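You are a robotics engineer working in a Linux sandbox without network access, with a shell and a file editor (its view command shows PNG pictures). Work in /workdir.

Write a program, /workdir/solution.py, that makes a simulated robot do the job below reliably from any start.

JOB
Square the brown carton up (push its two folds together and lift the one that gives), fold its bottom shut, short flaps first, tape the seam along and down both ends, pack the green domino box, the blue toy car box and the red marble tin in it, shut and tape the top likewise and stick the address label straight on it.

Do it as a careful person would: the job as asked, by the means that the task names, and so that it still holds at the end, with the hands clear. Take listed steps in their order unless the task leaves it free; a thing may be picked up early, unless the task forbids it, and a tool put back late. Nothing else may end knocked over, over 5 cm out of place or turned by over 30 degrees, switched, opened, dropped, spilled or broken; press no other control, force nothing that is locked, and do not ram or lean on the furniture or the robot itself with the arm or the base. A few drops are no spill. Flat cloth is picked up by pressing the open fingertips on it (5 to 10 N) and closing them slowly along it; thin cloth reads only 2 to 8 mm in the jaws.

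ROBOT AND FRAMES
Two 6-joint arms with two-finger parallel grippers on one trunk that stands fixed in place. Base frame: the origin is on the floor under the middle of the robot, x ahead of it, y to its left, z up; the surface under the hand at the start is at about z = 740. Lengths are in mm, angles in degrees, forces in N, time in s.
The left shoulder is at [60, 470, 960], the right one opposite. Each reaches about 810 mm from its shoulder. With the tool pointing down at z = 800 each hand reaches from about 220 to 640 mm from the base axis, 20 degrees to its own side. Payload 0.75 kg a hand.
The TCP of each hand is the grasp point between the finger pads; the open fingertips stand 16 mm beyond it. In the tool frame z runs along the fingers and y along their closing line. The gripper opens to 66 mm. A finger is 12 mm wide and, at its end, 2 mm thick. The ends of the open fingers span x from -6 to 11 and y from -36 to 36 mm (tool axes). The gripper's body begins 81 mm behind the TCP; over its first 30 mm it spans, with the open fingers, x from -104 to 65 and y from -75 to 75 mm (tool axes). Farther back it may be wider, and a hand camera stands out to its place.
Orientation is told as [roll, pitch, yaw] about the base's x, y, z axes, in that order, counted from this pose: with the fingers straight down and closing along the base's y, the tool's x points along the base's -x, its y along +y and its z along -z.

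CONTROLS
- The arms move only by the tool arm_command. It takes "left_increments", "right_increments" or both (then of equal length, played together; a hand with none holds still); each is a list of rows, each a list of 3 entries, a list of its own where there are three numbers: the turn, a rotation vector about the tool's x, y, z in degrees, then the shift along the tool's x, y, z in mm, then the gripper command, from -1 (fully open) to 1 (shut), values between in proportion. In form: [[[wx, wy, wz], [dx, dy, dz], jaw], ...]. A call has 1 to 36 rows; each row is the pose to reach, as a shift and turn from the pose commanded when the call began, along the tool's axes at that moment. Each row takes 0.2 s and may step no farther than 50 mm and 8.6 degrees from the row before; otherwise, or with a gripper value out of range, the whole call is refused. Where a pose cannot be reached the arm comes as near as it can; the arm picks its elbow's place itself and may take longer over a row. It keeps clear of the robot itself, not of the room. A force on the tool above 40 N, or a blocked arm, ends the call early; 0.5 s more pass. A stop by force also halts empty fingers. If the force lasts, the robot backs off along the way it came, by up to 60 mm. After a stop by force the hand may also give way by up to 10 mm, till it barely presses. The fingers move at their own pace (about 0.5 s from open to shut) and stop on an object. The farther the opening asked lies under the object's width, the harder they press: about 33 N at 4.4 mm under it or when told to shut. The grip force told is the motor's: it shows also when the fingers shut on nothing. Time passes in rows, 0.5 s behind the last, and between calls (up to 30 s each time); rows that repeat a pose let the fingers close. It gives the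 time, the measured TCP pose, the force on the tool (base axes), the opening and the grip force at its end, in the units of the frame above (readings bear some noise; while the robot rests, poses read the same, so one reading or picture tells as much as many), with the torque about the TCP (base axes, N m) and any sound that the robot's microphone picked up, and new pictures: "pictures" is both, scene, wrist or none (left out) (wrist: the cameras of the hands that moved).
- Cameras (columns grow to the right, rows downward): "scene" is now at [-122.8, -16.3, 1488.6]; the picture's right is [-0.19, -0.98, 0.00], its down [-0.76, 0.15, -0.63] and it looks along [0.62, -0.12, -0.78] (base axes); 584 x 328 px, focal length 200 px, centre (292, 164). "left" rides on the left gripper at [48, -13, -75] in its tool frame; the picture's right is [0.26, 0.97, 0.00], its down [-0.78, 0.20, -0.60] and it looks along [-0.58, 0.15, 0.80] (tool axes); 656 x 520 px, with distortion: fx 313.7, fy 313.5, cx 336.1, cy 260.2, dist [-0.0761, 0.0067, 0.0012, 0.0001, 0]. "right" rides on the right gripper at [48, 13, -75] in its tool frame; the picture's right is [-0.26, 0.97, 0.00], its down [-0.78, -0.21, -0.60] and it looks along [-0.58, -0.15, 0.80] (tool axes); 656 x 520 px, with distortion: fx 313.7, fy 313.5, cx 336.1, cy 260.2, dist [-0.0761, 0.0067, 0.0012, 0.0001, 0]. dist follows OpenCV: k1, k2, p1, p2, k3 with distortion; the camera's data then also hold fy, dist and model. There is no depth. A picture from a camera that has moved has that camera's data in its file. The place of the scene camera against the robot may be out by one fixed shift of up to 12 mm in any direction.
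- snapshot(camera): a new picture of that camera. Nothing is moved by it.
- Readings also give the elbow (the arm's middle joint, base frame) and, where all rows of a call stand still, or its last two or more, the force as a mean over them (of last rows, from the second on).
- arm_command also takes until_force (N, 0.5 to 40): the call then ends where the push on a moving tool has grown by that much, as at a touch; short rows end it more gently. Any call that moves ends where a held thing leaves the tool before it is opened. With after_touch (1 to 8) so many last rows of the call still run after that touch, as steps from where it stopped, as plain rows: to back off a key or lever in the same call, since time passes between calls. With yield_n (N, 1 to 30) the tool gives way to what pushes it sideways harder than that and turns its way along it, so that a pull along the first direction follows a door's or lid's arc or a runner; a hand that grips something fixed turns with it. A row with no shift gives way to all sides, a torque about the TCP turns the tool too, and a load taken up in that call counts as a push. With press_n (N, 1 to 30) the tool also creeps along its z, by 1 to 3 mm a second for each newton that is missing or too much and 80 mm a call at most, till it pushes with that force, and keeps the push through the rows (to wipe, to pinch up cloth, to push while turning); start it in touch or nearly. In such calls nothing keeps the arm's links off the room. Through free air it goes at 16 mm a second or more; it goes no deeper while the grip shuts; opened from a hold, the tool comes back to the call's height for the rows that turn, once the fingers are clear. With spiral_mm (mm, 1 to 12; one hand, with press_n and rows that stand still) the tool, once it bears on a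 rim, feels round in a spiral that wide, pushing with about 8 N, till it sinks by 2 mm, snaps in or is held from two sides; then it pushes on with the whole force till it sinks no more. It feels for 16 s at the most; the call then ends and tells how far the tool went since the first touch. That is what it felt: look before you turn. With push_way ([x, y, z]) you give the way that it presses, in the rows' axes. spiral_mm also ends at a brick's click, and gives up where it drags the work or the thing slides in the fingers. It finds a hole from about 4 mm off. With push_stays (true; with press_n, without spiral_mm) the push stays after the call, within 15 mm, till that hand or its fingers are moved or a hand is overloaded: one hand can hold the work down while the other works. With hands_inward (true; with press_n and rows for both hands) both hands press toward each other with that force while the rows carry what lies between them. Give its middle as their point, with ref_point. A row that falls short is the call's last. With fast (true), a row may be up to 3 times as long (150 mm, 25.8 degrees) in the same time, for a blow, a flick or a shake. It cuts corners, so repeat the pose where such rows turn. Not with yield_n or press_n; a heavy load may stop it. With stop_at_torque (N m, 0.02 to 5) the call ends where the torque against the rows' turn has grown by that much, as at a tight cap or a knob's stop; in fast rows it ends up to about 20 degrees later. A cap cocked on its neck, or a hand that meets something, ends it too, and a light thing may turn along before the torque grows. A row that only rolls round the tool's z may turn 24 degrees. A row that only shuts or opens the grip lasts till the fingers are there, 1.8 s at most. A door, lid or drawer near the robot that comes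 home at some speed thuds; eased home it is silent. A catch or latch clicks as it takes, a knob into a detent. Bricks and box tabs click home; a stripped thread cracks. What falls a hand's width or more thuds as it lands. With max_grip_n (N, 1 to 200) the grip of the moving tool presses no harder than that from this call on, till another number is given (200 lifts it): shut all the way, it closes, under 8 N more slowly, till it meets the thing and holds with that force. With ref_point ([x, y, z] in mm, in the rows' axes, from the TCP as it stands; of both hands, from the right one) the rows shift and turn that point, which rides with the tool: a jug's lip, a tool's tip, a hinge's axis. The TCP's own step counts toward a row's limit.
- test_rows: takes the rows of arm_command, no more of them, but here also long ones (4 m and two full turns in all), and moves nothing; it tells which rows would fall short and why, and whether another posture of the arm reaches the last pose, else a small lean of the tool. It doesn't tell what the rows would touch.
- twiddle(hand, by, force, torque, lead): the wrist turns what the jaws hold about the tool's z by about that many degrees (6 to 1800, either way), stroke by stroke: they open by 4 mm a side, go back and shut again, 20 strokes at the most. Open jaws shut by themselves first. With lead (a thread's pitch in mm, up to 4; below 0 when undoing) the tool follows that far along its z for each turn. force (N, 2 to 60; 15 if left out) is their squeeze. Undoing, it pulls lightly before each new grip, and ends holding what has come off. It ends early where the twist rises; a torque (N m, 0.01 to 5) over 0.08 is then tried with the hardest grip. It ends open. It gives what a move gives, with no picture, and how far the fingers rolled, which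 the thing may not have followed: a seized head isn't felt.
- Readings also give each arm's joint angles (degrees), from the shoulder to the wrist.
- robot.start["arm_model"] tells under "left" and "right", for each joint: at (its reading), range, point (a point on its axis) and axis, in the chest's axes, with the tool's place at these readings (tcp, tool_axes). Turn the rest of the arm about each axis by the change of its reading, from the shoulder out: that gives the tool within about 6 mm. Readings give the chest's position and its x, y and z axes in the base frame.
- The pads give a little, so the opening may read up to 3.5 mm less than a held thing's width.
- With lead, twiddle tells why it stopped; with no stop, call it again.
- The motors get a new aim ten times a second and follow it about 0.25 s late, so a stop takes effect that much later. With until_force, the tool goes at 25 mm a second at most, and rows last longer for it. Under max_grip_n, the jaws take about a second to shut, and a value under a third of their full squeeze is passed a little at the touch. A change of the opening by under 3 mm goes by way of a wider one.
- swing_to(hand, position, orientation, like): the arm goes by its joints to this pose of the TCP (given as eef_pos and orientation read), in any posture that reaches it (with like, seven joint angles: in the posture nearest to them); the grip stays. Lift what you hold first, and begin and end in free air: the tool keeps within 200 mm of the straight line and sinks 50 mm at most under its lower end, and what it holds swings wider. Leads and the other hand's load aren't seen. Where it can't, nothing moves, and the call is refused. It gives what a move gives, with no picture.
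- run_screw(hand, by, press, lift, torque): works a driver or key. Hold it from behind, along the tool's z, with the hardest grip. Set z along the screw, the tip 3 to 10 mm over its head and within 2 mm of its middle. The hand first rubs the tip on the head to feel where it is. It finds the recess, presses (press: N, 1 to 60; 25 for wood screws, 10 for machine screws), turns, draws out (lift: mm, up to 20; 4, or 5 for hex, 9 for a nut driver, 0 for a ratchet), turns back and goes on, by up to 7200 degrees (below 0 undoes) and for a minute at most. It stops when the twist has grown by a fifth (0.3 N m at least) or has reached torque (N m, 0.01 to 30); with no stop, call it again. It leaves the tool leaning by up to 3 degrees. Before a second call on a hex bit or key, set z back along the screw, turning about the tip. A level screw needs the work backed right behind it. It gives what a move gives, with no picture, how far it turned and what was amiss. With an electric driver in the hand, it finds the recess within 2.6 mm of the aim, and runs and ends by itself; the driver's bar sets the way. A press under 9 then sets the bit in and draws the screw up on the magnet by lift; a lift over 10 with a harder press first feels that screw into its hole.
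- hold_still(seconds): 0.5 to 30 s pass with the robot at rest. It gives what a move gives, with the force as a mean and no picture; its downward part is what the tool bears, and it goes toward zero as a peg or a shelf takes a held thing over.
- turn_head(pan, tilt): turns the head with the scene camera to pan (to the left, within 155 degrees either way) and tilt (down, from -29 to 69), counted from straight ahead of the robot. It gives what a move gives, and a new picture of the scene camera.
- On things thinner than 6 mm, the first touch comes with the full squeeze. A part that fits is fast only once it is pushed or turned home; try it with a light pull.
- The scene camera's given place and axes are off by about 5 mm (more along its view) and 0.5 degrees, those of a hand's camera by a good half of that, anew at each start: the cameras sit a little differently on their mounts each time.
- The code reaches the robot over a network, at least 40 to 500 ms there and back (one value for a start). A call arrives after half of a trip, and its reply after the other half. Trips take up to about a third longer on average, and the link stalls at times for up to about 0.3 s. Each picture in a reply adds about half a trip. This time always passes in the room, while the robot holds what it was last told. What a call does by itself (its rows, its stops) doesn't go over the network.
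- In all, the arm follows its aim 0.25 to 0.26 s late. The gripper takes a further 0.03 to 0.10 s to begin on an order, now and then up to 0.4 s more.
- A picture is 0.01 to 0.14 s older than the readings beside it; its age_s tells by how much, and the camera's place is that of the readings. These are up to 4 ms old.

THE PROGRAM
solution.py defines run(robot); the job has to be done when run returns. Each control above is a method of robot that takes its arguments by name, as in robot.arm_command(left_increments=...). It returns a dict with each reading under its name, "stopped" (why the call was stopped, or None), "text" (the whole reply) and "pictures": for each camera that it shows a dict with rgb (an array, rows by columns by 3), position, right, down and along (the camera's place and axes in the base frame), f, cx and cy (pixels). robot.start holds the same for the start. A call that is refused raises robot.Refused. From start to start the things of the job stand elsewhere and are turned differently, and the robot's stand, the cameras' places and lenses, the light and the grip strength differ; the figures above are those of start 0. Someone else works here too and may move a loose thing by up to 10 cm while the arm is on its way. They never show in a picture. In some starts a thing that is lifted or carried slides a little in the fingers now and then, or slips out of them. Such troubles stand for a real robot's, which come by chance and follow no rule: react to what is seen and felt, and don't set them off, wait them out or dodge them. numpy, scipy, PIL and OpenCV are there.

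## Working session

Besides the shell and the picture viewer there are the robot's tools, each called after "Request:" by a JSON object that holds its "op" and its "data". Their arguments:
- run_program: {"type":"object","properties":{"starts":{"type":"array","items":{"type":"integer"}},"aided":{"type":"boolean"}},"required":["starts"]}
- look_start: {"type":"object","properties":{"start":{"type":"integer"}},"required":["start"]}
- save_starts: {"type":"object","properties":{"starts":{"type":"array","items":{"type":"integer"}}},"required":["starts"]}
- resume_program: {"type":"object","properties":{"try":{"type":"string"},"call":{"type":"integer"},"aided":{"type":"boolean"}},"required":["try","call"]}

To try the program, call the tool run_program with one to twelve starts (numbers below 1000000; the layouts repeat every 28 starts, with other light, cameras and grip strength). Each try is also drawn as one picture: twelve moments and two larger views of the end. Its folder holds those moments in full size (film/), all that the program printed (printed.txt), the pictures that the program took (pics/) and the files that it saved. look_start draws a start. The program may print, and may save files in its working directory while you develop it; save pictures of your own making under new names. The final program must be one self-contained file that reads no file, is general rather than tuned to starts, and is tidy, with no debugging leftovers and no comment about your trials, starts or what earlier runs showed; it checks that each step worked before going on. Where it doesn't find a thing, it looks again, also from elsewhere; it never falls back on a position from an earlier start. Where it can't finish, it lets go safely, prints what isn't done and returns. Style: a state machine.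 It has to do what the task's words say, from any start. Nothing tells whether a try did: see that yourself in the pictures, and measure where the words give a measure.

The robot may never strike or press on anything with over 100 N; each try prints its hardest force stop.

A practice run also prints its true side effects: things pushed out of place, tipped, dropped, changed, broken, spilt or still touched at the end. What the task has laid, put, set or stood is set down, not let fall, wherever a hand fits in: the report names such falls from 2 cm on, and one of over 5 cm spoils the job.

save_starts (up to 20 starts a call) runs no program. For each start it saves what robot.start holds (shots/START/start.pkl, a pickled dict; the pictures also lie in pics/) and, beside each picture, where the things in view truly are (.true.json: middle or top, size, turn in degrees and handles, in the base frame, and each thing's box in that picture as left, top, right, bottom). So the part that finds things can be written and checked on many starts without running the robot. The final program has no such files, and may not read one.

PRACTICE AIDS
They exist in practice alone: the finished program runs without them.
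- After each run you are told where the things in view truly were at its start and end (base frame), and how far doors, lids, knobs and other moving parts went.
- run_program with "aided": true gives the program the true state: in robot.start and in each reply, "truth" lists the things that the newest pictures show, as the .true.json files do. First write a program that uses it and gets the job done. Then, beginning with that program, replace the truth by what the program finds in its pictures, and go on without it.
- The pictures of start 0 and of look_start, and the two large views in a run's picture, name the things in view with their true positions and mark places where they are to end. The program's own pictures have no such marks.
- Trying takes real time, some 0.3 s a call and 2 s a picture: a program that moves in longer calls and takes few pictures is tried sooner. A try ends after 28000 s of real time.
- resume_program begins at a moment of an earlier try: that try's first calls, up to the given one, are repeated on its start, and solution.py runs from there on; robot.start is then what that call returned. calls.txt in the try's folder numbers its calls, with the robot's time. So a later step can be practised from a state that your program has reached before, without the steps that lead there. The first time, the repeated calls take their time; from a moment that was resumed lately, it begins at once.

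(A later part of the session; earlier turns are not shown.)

View /workdir/view/a1.png

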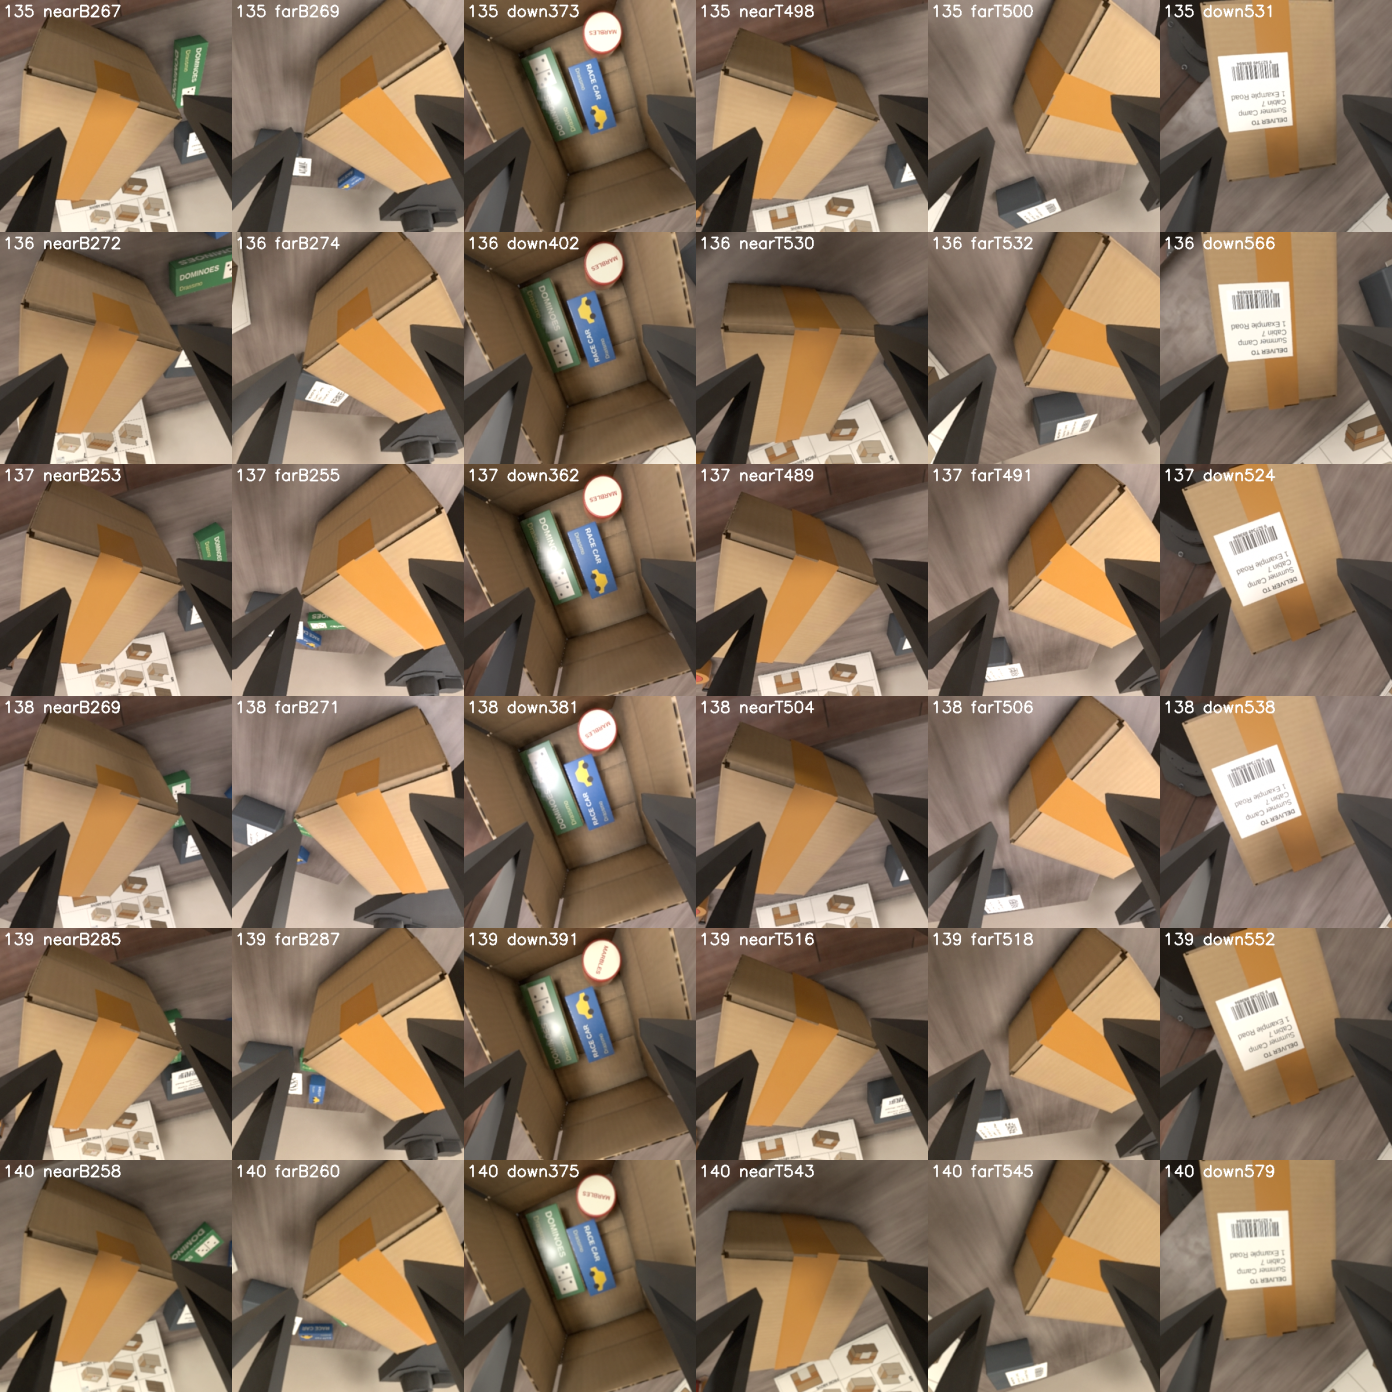

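View /workdir/view/a2.png

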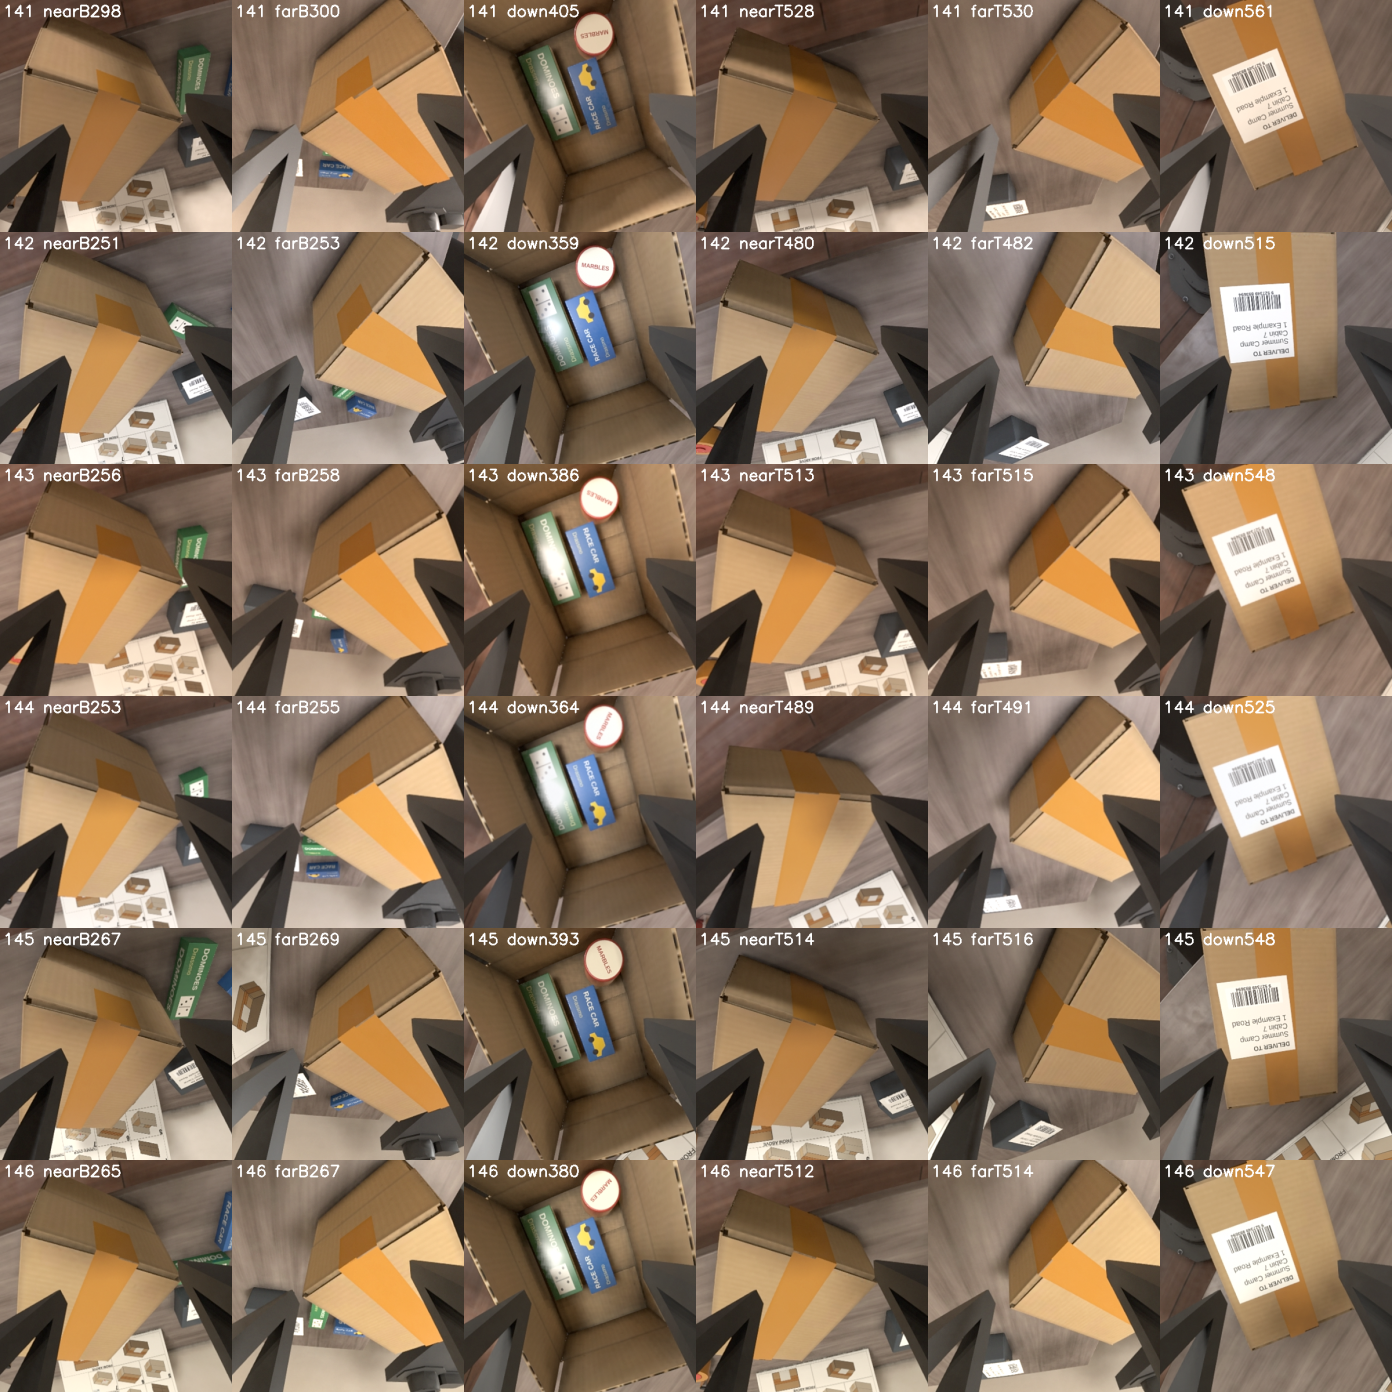

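```bash
cd /workdir && wc -l src/*.py && sed -n 1,60p src/a_geo.py && cat src/f_things.py
```

```text
   233 src/a_geo.py
   108 src/b_route.py
   315 src/c_rig.py
   109 src/d_cam.py
   154 src/e_calib.py
   216 src/f_things.py
   258 src/g_bench.py
   724 src/h_job.py
    39 src/y_run.py
  2156 total
"""Make up a flat carton, pack it, tape it shut and label it, with two soft arms.

The file goes from the bottom up: geometry, arm kinematics, route finding, moving the arms (Rig), cameras,
calibration, the things and how they are found, handling any loose thing (Bench), and the state machine (Job).

    calibrate > survey > make_room > loosen > square > stand_up
    > fold_bottom_ends > fold_sides > hold_shut > fetch_gun > tape > check_tape > turn_over
    > pack > check_packed (for each thing)
    > fold_top > hold_shut > fetch_gun > tape > check_tape > stick_label > check_label

Between the steps, inspect looks at the carton and chooses the next one, which may be the same again, or shift.
Any trouble leads to recover, and from there to inspect. Lengths are in mm, angles in degrees, forces in N.
"""
import re
from collections import Counter, namedtuple
from contextlib import suppress
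from functools import cached_property, partial
from itertools import product

import numpy as np
import cv2
from scipy.linalg import block_diag
from scipy.sparse import coo_matrix
from scipy.sparse.csgraph import connected_components, shortest_path
from scipy.spatial import ConvexHull
from scipy.spatial.transform import Rotation

# ---------------------------------------------------------------- geometry

TABLE = 740.0
UP = np.array([0.0, 0.0, 1.0])
TOOL_DOWN = np.diag([-1.0, 1.0, -1.0])


def V(*values):
    return np.array(values, float)


def norm(v):
    return float(np.linalg.norm(v))


def unit(v):
    return np.asarray(v, float) / norm(v)


def wrap(angle, period=360.0):
    return (angle + period / 2) % period - period / 2


def sind(angle):
    return np.sin(np.radians(angle))


def cosd(angle):
    return np.cos(np.radians(angle))


def heading(v):
    return float(np.degrees(np.arctan2(v[1], v[0])))

# ---------------------------------------------------------------- the things, and finding them in pictures

LENGTH, WIDTH, HEIGHT = 240.0, 170.0, 101.0             # of the carton's walls
CARD, FLAP = 3.5, 86.0                                  # the thickness of its card, and the depth of its flaps
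END, FLANK = LENGTH / 2 + CARD, WIDTH / 2 + CARD        # from its middle to the outside of its walls
FLAT = 2.0                                              # the angle between its walls as it comes
BOTTOM_UP, UPRIGHT = 187.0, 103.0                       # height of the long flaps' creases, in the two ways it stands
ROLLER, ROLLER_RADIUS = V(143, -49, 29), 11.5           # in the tape gun's frame
GUN_WEIGHT = 3.5
DOMINO_BOX, CAR_BOX = (140, 50, 36), (110, 45, 40)
LABEL, LABEL_ASIDE = (92.0, 100.0), 33.0                # it goes beside the seam, as the instruction card shows
TAPE_TAIL = 45.0                                        # how far the roller goes down a wall


def box(length, width, low, high):
    return lattice((-length / 2, length / 2), (-width / 2, width / 2), (low, high))


def drum(x, y, radius, low, high):
    return np.array([(x + radius * cosd(a), y + radius * sind(a), z) for a in range(0, 360, 15) for z in (low, high)])


def cuboid(length, width, height):
    return [box(length, width, 0, height)]


def tin():
    return [drum(0, 0, 27.5, 0, 52)]


def label():
    """The label as it sticks out of its feeder."""
    return [box(*LABEL, 75, 75.2)]


def lying_carton(angle):
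    """The open tube on its long wall, from flat (0) to square (90). The frame is under that wall's middle."""
    rise = V(WIDTH * cosd(angle), 0, WIDTH * sind(angle) - 2.5 * cosd(angle))
    near, far = V(-LENGTH / 2, 0, CARD), V(LENGTH / 2, 0, CARD)
    folds = [near, far, far + rise, near + rise]
    parts = []
    for a, b, inset in zip(folds, folds[1:] + folds[:1], (3, 5, 3, 5)):
        wall = Pose((a + b) / 2, axes(np.cross(b - a, (0, -1, 0)), x=b - a))
        parts += [wall.at(box(norm(b - a), HEIGHT, 0, CARD)),
                  wall.at(box(norm(b - a) - 2 * inset, HEIGHT + 2 * FLAP, 0, CARD))]
    return parts


def standing_carton(crease, skew, near, far, right, left):
    """The carton on end, with the angles of its upper flaps. The frame is under its middle, x from near to far."""
    shear = np.array([[1, sind(skew), 0], [0, cosd(skew), 0], [0, 0, 1]])
    parts = [box(2 * END, 2 * FLANK, 0, crease - 3)]
    for yaw, out, span, height, angle in ((180, END, WIDTH, crease - 4, near), (0, END, WIDTH, crease - 4, far),
                                          (-90, FLANK, LENGTH, crease, right), (90, FLANK, LENGTH, crease, left)):
        hinge = Pose((0, 0, 0), Rz(yaw)) @ Pose((out - CARD / 2, 0, height), Ry(-angle))
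        parts.append(hinge.at(box(CARD, span - 2, -2, FLAP)))
    return [part @ shear.T for part in parts]


def tape_gun():
    """Handle, roll, the tape on its way to the roller, and the roller, with the gun lying on its side."""
    return [lattice((-152, -25), (-27, -7), (14, 44)), drum(38.5, 9.5, 53, 4, 56),
            np.vstack([lattice((80,), (40, 42), (5, 53)), lattice((130, 132), (-53,), (5, 53))]),
            drum(*ROLLER[:2], ROLLER_RADIUS, 5, 53)]


class Thing:
    """Something with a pose and perhaps angles. Its shape is a list of convex parts in its own frame.

    width is what it reads in the fingers, unseen are points of it that do not show in its colours,
    and yaws are the ways it may be turned.
    """

    def __init__(self, name, shape, colours, print_colours=(), angles=(), width=0.0, unseen=(), yaws=range(0, 360, 15)):
        self.name, self.shape, self.colours, self.print_colours = name, shape, colours, print_colours
        self.width, self.unseen, self.yaws = width, np.reshape(unseen, (-1, 3)), yaws
        self.pose, self.angles = None, V(*angles)

    @property
    def points(self):
        return np.vstack(self.shape(*self.angles))

    @property
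    def bulk(self):
        return np.vstack([self.points, self.unseen])

    @property
    def middle(self):
        return self.pose.at((self.points.min(0) + self.points.max(0)) / 2)

    def parts(self, change=None):
        pose, angles = (self.pose, self.angles) if change is None else self.changed(change)
        return [pose.at(part) for part in self.shape(*angles)]

    def changed(self, change):
        return self.pose @ Pose(change[3:6], turn(change[:3])), self.angles + change[6:]

    def room_taken(self):
        """Convex parts for the arms to avoid. A hollow thing counts as filled."""
        parts = self.shape(*self.angles)
        parts = [self.points] if len(self.angles) else parts + [self.unseen] * (len(self.unseen) > 0)
        return [self.pose.at(part) for part in parts]

    def evidence(self, camera, others):
        """Where the picture has the thing's colours, and how much each pixel counts."""
        colours = camera.colours
        counts = camera.clear * colours["lit"] * (1 - cv2.dilate(camera.silhouette(others), np.ones((7, 7), np.uint8)))
        found = np.maximum.reduce([colours[name] for name in self.colours])
        found = cv2.morphologyEx(found, cv2.MORPH_CLOSE, np.ones((5, 5), np.uint8))
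        for name in self.print_colours:
            counts = counts * (1 - cv2.dilate(colours[name], np.ones((3, 3), np.uint8)))
        if self.print_colours and not len(self.angles):
            sure = (found * camera.clear > 0.7).astype(np.uint8)
            for outline in cv2.findContours(sure, cv2.RETR_EXTERNAL, cv2.CHAIN_APPROX_SIMPLE)[0]:
                cv2.fillConvexPoly(found, cv2.convexHull(outline), 1)
        return found, counts


Match = namedtuple("Match", "quality seen")


def on_table(shift, spin, *angles):
    """How far each unknown of a fit may be from its guess, for a thing that stands on a level."""
    return V(0, 0, spin, shift, shift, 0, *angles)


def fit(thing, cameras, spread, others=(), coarsest=16):
    """Move the thing till its outline matches the pictures; others are parts to blank out.

    Gives how well the outline matches (1 is perfect), and how much of it shows.
    """
    points = thing.pose.at(thing.points)
    radius = np.linalg.norm(points - points.mean(0), axis=1).max()
    lever = np.concatenate([np.full(3, 57.3 / radius), np.ones(3), np.full(len(thing.angles), 0.6)])
    windows = []
    for camera in cameras:
        scale = camera.f / norm(points.mean(0) - camera.pose.p)
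        left, top, wide, high = cv2.boundingRect(camera.silhouette(thing.parts()))
        pad = int(scale * (20 + 4 * coarsest))
        crop = np.s_[max(top - pad, 0):top + high + pad, max(left - pad, 0):left + wide + pad]
        if min(wide, high) > 2:
            windows.append((camera, crop, scale, *(layer[crop] for layer in thing.evidence(camera, others))))
    if not windows:
        return Match(0.0, 0.0)

    def misfit(change, cell):
        parts, result = thing.parts(change), []
        for camera, crop, scale, found, counts in windows:
            residual = (camera.silhouette(parts)[crop] - found) * counts
            size = np.maximum(np.round(V(*found.shape[::-1]) / (cell * scale)), 2).astype(int)
            coarse = cv2.GaussianBlur(cv2.resize(residual, tuple(size), interpolation=cv2.INTER_AREA), None, 0.8)
            result.append(coarse.ravel() * np.sqrt(0.15 * cell**3 * min(scale, 1) ** 2))
        return np.concatenate(result)

    change = np.zeros(len(spread))
    for cell in [c for c in (32, 16, 8, 4, 2) if c <= coarsest]:
        free = np.flatnonzero(spread > (np.arange(len(spread)) >= 6) * (cell > 4) * cell * 0.45)
        prior = np.diag(spread[free] ** -2.0)
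        for _ in range(6):
            probes = np.diag(lever * max(cell / 2, 1.5))[free]
            slope = np.array([(misfit(change + p, cell) - misfit(change - p, cell)) / (2 * p.sum()) for p in probes])
            normal = slope @ slope.T + prior
            step = -np.linalg.solve(normal, slope @ misfit(change, cell) + prior @ change[free])
            size = np.abs(step / lever[free]).max() / cell
            change[free] += step / max(size / 1.5, 1)
            if size < 0.15:
                break
    thing.pose, thing.angles = thing.changed(change)
    tally = np.zeros((2, 3))
    for camera, crop, scale, found, counts in windows:
        mask = camera.silhouette(thing.parts())[crop]
        for side, region in enumerate((mask, 1 - mask)):
            depth = cv2.distanceTransform(region, cv2.DIST_L2, 3)
            band = (depth > 1 + scale) & (depth < 3 + 6 * scale)
            tally[side] += (found * counts)[band].sum(), counts[band].sum(), band.sum()
    inside, outside = tally[:, 0] / np.maximum(tally[:, 1], 30)
    return Match(inside - outside, tally[0, 1] / max(tally[0, 2], 1))


def search(thing, camera, others=(), level=TABLE):
    """Look for the thing anywhere on the table in one picture, and leave it at the best place."""
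    found, counts = thing.evidence(camera, others)
    top = level + thing.points[:, 2].max()
    table = camera.silhouette([lattice((215, 740), (-640, 500), (TABLE, top))])
    gain = ((2 * found - 1) * counts).astype(np.float32)
    likely = ((found * counts > 0.4) * table).astype(np.uint8)
    blobs = cv2.morphologyEx(likely, cv2.MORPH_CLOSE, np.ones((5, 5), np.uint8))
    _, _, stats, centres = cv2.connectedComponentsWithStats(blobs)
    middle = thing.points.mean(0)

    def placed(pixel, yaw):
        return Pose(camera.on_level(pixel, level + middle[2]) - Rz(yaw) @ middle, Rz(yaw))

    def best_near(pixel, yaw):
        """Slide the outline over the picture, to where it covers the most."""
        thing.pose = placed(pixel, yaw)
        mask = camera.silhouette(thing.parts()).astype(np.float32)
        left, upper, wide, high = cv2.boundingRect(mask.astype(np.uint8))
        if min(wide, high) < 2:
            return 0.0, thing.pose
        reach = max(wide, high) // 3
        around = np.pad(gain, reach)[upper:upper + high + 2 * reach, left:left + wide + 2 * reach]
        covered = cv2.matchTemplate(around, mask[upper:upper + high, left:left + wide], cv2.TM_CCORR)
        _, worth, _, best = cv2.minMaxLoc(covered)
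        return worth, placed(pixel + best - reach, yaw)

    results = [(0.0, Match(0.0, 0.0), thing.pose)]
    for blob in np.argsort(-stats[1:, cv2.CC_STAT_AREA])[:6] + 1:
        guesses = [best_near(centres[blob], yaw) for yaw in thing.yaws]
        worth, thing.pose = max(guesses, key=lambda guess: guess[0])
        if worth > 0.2 * camera.silhouette(thing.parts()).sum():
            match = fit(thing, [camera], on_table(40, 30, *0 * thing.angles), others)
            results.append((match.quality * np.sqrt(match.seen), match, thing.pose))
    _, match, thing.pose = max(results, key=lambda result: result[0])
    return match
```

```bash
cd /workdir && cat src/g_bench.py
```

```text
# ---------------------------------------------------------------- looking, picking up and putting down

PARK = V(0, 0, 90, 0, 85, 0)
NO_PUSH = np.zeros(3)
TABLE_LEFT = 415        # the table reaches at least this far to the left


def slant(lean, x, y):
    """The direction that leans from straight down toward (x, y)."""
    return V(x * sind(lean), y * sind(lean), -cosd(lean))


def hand(frame, tips, pointing, x):
    """The tool pose with the fingertips at a point of a frame, and the tool's z and x along its directions."""
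    return frame @ Pose(tips, axes(pointing, x=V(*x))).shifted(0, 0, -16)


def place(x, y, yaw):
    return Pose((x, y, TABLE), Rz(yaw))


class Bench(Rig):
    """The robot with its skills for any loose thing."""

    def __init__(self, robot):
        super().__init__(robot)
        self.edge = NEAREST_EDGE        # how far ahead the table begins
        self.taken_at = None            # joint angles at which the thing in the hand was picked up

    @property
    def free_arms(self):
        return [arm for arm in self.arms if not arm.push.any()]

    def park(self, *arms):
        for arm in arms or self.free_arms:
            self.travel(arm, PARK, jaw=None if arm.held else OPEN)

    def view(self, arm, target, offset):
        self.point_camera(arm, target, offset)
        return self.picture(arm)

    def point_camera(self, arm, target, offset):
        """Bring a hand camera to about that offset from the target, with the target clear of the fingers."""
        obstacles = self.obstacles(arm)
        home = unit(SHOULDER[arm.side] + V(150, 0, 250) - target - offset)
        for eye in target + offset + np.outer((0, 35, 70, 110, 160), home):
            options = []
            for spin in range(0, 360, 15):
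                camera = Pose(eye, axes(target - eye, x=V(0, 1, 0.01)) @ Rz(spin) @ Rx(-18))
                options += [q for q in postures(arm.side, camera @ arm.mount.inv())[:1] if slack(q) > 6 and q[4] > 18]
            options.sort(key=lambda q: joint_length(q, V(*q[:3], 0, 70, 0)) + 0.5 * joint_length(q, arm.q_goal))
            for q in options:
                if clearance(arm, q, obstacles) > 30:
                    return self.travel(arm, q, jaw=None if arm.held else OPEN)
        raise Trouble("the %s camera cannot get a view" % arm.side)

    def in_the_way(self, thing):
        """Parts of other things that could be taken for this one."""
        alike = set(thing.colours + ["orange"] * ("brown" in thing.colours))
        return [part for other in self.things if other.pose and other is not thing and alike & set(other.colours)
                for part in other.parts()]

    def confirm(self, thing, cameras, spread, **options):
        """Fit the thing to pictures. If they do not bear that out, it is left as it was."""
        return self.confirm_best(thing, cameras, [(thing.angles, spread)], **options)

    def confirm_best(self, thing, cameras, guesses, seen=0.3, coarsest=16):
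        """The same from several guesses, each of them angles and a spread."""
        before, results = thing.pose, [(0.6, thing.pose, thing.angles)]
        for angles, spread in guesses:
            thing.pose, thing.angles = before, angles
            match = fit(thing, cameras, spread, self.in_the_way(thing), coarsest)
            results.append((match.quality * (match.seen >= seen), thing.pose, thing.angles))
        _, thing.pose, thing.angles = max(results, key=lambda result: result[0])
        return thing.pose is not before

    def spot(self, thing, camera):
        """Search one picture for the thing. If it is not there, it is left as it was."""
        before = thing.pose
        match = search(thing, camera, self.in_the_way(thing))
        if match.quality < 0.6 or match.seen < 0.45:
            thing.pose = before
        return thing.pose is not before

    def find(self, thing, scene=None):
        """Search the whole table: from the head, and then from both hands at several places."""
        if scene is None:
            self.park()
        if self.spot(thing, scene or self.picture()):
            return
        for arm, x, y in ((self.left, 450, 230), (self.right, 450, -400), (self.left, 450, -30),
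                          (self.right, 600, -150), (self.left, 300, 200), (self.right, 300, -300)):
            if arm in self.free_arms:
                if self.spot(thing, self.view(arm, V(x, y, TABLE), V(-60, 60 * SIDE[arm.side], 430))):
                    return
                self.park(arm)
        raise Trouble("the %s is not to be found" % thing.name)

    def locate(self, thing, arm):
        """Measure a small thing's pose from close by, and those of its neighbours."""
        if not thing.pose:
            self.find(thing)
        for offset in (V(-60, 20, 240), V(-40, 90, 260), V(-130, -30, 280)):
            camera = self.view(arm, thing.middle, offset * V(1, SIDE[arm.side], 1))
            if self.confirm(thing, [camera], on_table(20, 15), seen=0.6):
                for other in self.standing(thing):
                    if not len(other.angles) and norm(other.middle - thing.middle) < 200:
                        self.confirm(other, [camera], on_table(12, 8), seen=0.7)
                return
            self.find(thing)
        raise Trouble("the %s is not clear to see" % thing.name)

    def has_moved(self, thing, camera, by):
        """Whether a new picture shows that the thing is not where it was measured."""
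        before, spread, others = thing.pose, on_table(by, 0.6 * by, *0 * thing.angles), self.in_the_way(thing)
        unmoved, match = (fit(thing, [camera], spread, others, coarsest) for coarsest in (0, 16))
        shift = np.linalg.norm(thing.pose.at(thing.points) - before.at(thing.points), axis=1).max()
        if shift < by or match.quality < max(0.6, unmoved.quality + 0.05):
            thing.pose = before
        return match.seen > 0.15 and (thing.pose is not before or max(match.quality, unmoved.quality) < 0.45)

    def room(self, stages, solids):
        """The least clearance over poses of the hands; far below zero if one is out of reach."""
        least = 1e3
        for arm in stages[0]:
            try:
                q = self.posture_for(arm, [stage[arm] for stage in stages])
            except OutOfReach:
                return -1e3
            for stage in stages:
                q = nearest_posture(arm.side, stage[arm], q)
                least = min(least, clearance(arm, q, solids), 1.5 * abs(q[4]), 5 * slack(q), 35 * arm.reserve(q))
        return least

    def roomiest(self, options, stages_of, thing, enough=15.0, table=False):
        """The first option whose poses at a thing have room enough, or else the first with about the most."""
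        rooms, solids = [], Solids(self.surroundings(thing, table=table))
        for option in options:
            rooms.append((self.room(stages_of(option), solids), option))
            if rooms[-1][0] >= enough:
                return option
        best = max(room for room, _ in rooms)
        return next(option for room, option in rooms if room > best - 2)

    def pick_up(self, arm, thing, grasps, opening, weight, skews=()):
        """Take a thing by the best of some grasps, which are tool poses in its frame.

        Where room is short the hand may come askew to a narrow handle, which the closing fingers then turn.
        A thing that allows of no skews is drawn out first.
        """
        def tool(grasp, skew):
            return thing.pose @ grasp.turned(skew * UP, grasp.p)

        options = [(grasp, skew) for skew in (0, *skews) for grasp in grasps]
        for attempt in range(6):
            self.locate(thing, arm)
            grasp, skew = self.roomiest(options, lambda option: [{arm: tool(*option)}], thing, enough=12)
            neighbours = Solids(self.surroundings(thing, table=False))
            if not skews and self.room([{arm: tool(grasp, 0)}], neighbours) < 8 - 2 * attempt:
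                self.draw_out(arm, thing, grasps)
                continue
            q = self.posture_for(arm, [tool(grasp, skew)])
            self.travel(arm, raised(arm.side, q, 70))
            self.glide(arm, [raised(arm.side, q, thing.points[:, 2].max() + 16 - grasp.at(0, 0, 16)[2])], step=15)
            self.settle(arm, within=1.5)
            if not self.has_moved(thing, self.picture(arm), 6):
                self.glide(arm, [q], step=6, jaws={arm: [jaw_for(opening)]})
                self.settle(arm, within=2)
                if arm.blocked:
                    options.append(options.pop(options.index((grasp, skew))))
                else:
                    self.grip({arm: SHUT})
                    if abs(arm.gap - thing.width) < 5:
                        break
                    self.grip({arm: jaw_for(opening)})
            self.rise(arm, 70)
        else:
            raise Trouble("the %s could not be picked up" % thing.name)
        off = tool(grasp, skew).local(arm.pose.p) * V(1, 0, 1)
        arm.held, arm.hold, self.taken_at = thing, grasp.shifted(*off).inv(), arm.q
        self.rise(arm, 20, step=5, push={arm: weight * UP})
        solids = Solids(self.surroundings(table=False))
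        ways = [[raised(arm.side, arm.q_goal, rise, aside) for rise in (4, 20, 35, 50)]
                for aside in sorted(product((0, -14, 14, -28, 28), repeat=2), key=norm)]
        self.glide(arm, max(ways, key=lambda way: min(12, *(clearance(arm, q, solids) for q in way))))

    def free_slides(self, thing):
        """Shifts over the table, the shortest first, that bring a thing too close neither to another nor to an edge."""
        points = thing.pose.at(lattice(*np.linspace(thing.points.min(0), thing.points.max(0), 6).T))
        off_table = [lattice((0, self.edge), (-900, 900), (0, 900)), lattice((0, 900), (TABLE_LEFT, 900), (0, 900))]
        parts = [Solids([part]) for part in self.surroundings(thing, table=False) + off_table]
        margins = [min(part.distance(points).min() - 1, 10) for part in parts]
        for shift in sorted(lattice(range(-120, 121, 15), range(-180, 181, 15), (0,)), key=norm):
            swept = np.linspace(points, points + shift, 5).reshape(-1, 3)
            if all(part.distance(swept).min() > margin for part, margin in zip(parts, margins)):
                yield shift

    def draw_out(self, arm, thing, grasps):
        """Slide a thing, with the fingertips pressed on its top, to where the hand has room for one of these grasps."""
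        options = ((shift, thing.pose @ grasp) for shift in self.free_slides(thing) for grasp in grasps)
        shift, _ = self.roomiest(options, lambda option: [{arm: option[1] + option[0]}], thing, enough=22)
        top = Pose(thing.pose.at(0, 0, thing.points[:, 2].max()))
        touches = [hand(top, (0, 0, 0), slant(lean, cosd(way), sind(way)), (cosd(yaw), sind(yaw), 0))
                   for lean in (10, 25) for way in range(0, 360, 90) for yaw in range(0, 360, 45)]
        touch = self.roomiest(touches, lambda touch: [{arm: touch + by} for by in (60 * UP, 0, shift)], thing)
        self.travel(arm, touch + 60 * UP, touch, touch + shift, jaw=SHUT)
        self.move({arm: touch + 14 * UP}, step=12)
        self.drag(arm, touch, shift)
        self.move({arm: arm.goal + 60 * UP}, step=10, push={arm: NO_PUSH})
        thing.pose += shift

    def drag(self, arm, touch, shift):
        """From just above, press the fingertips on a thing and slide it."""
        self.settle(arm, within=1.5)
        self.move({arm: touch}, step=5)
        self.bear_down(arm, 8)
        self.move({arm: arm.goal + shift * (1 + 5 / max(norm(shift), 5))}, step=6, hold=2)

    def rise(self, arm, by, step=15, **options):
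        self.glide(arm, [raised(arm.side, arm.q_goal, by)], step=step, **options)

    def check_hold(self, arm, *viewers):
        """See whether the thing has slid or turned in the fingers, and allow for that."""
        thing = arm.held
        if arm.has_lost:
            raise Trouble("the %s has slipped out of the hand" % thing.name)
        if self.confirm(thing, [self.picture(viewer) for viewer in viewers], V(0, 10, 0, 10, 0, 6)):
            arm.hold = arm.pose.inv() @ thing.pose

    def let_go(self, arm):
        thing, arm.held = arm.held, None
        thing.pose = place(*thing.pose.p[:2], thing.pose.yaw)
        self.grip({arm: jaw_for(thing.width + 12)})

    def put_back(self, arm):
        """Set what the hand holds down where it was taken from."""
        self.travel(arm, raised(arm.side, self.taken_at, 70))
        self.rise(arm, -56)
        self.settle(arm)
        self.rise(arm, -15, step=3, push={arm: NO_PUSH})
        self.let_go(arm)
        self.rise(arm, 80)

    def back_off(self):
        """Stop pushing, put down what is held, and get the hands clear."""
        for arm in self.arms:
            if arm.has_lost:
                arm.held.pose, arm.held = None, None
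            if clearance(arm, arm.q, self.obstacles(arm)) < 25:
                if not arm.held and arm.gap < 30:
                    self.grip({arm: jaw_for(min(arm.gap + 20, 36))})
                away = arm.goal.shifted(0, 0, -25)
                self.move({arm: [within_reach(arm.side, away + z * UP) for z in (5, 60)]}, step=10, push={arm: NO_PUSH})
        for arm in self.arms:
            if arm.held:
                self.put_back(arm)
        self.park()
```

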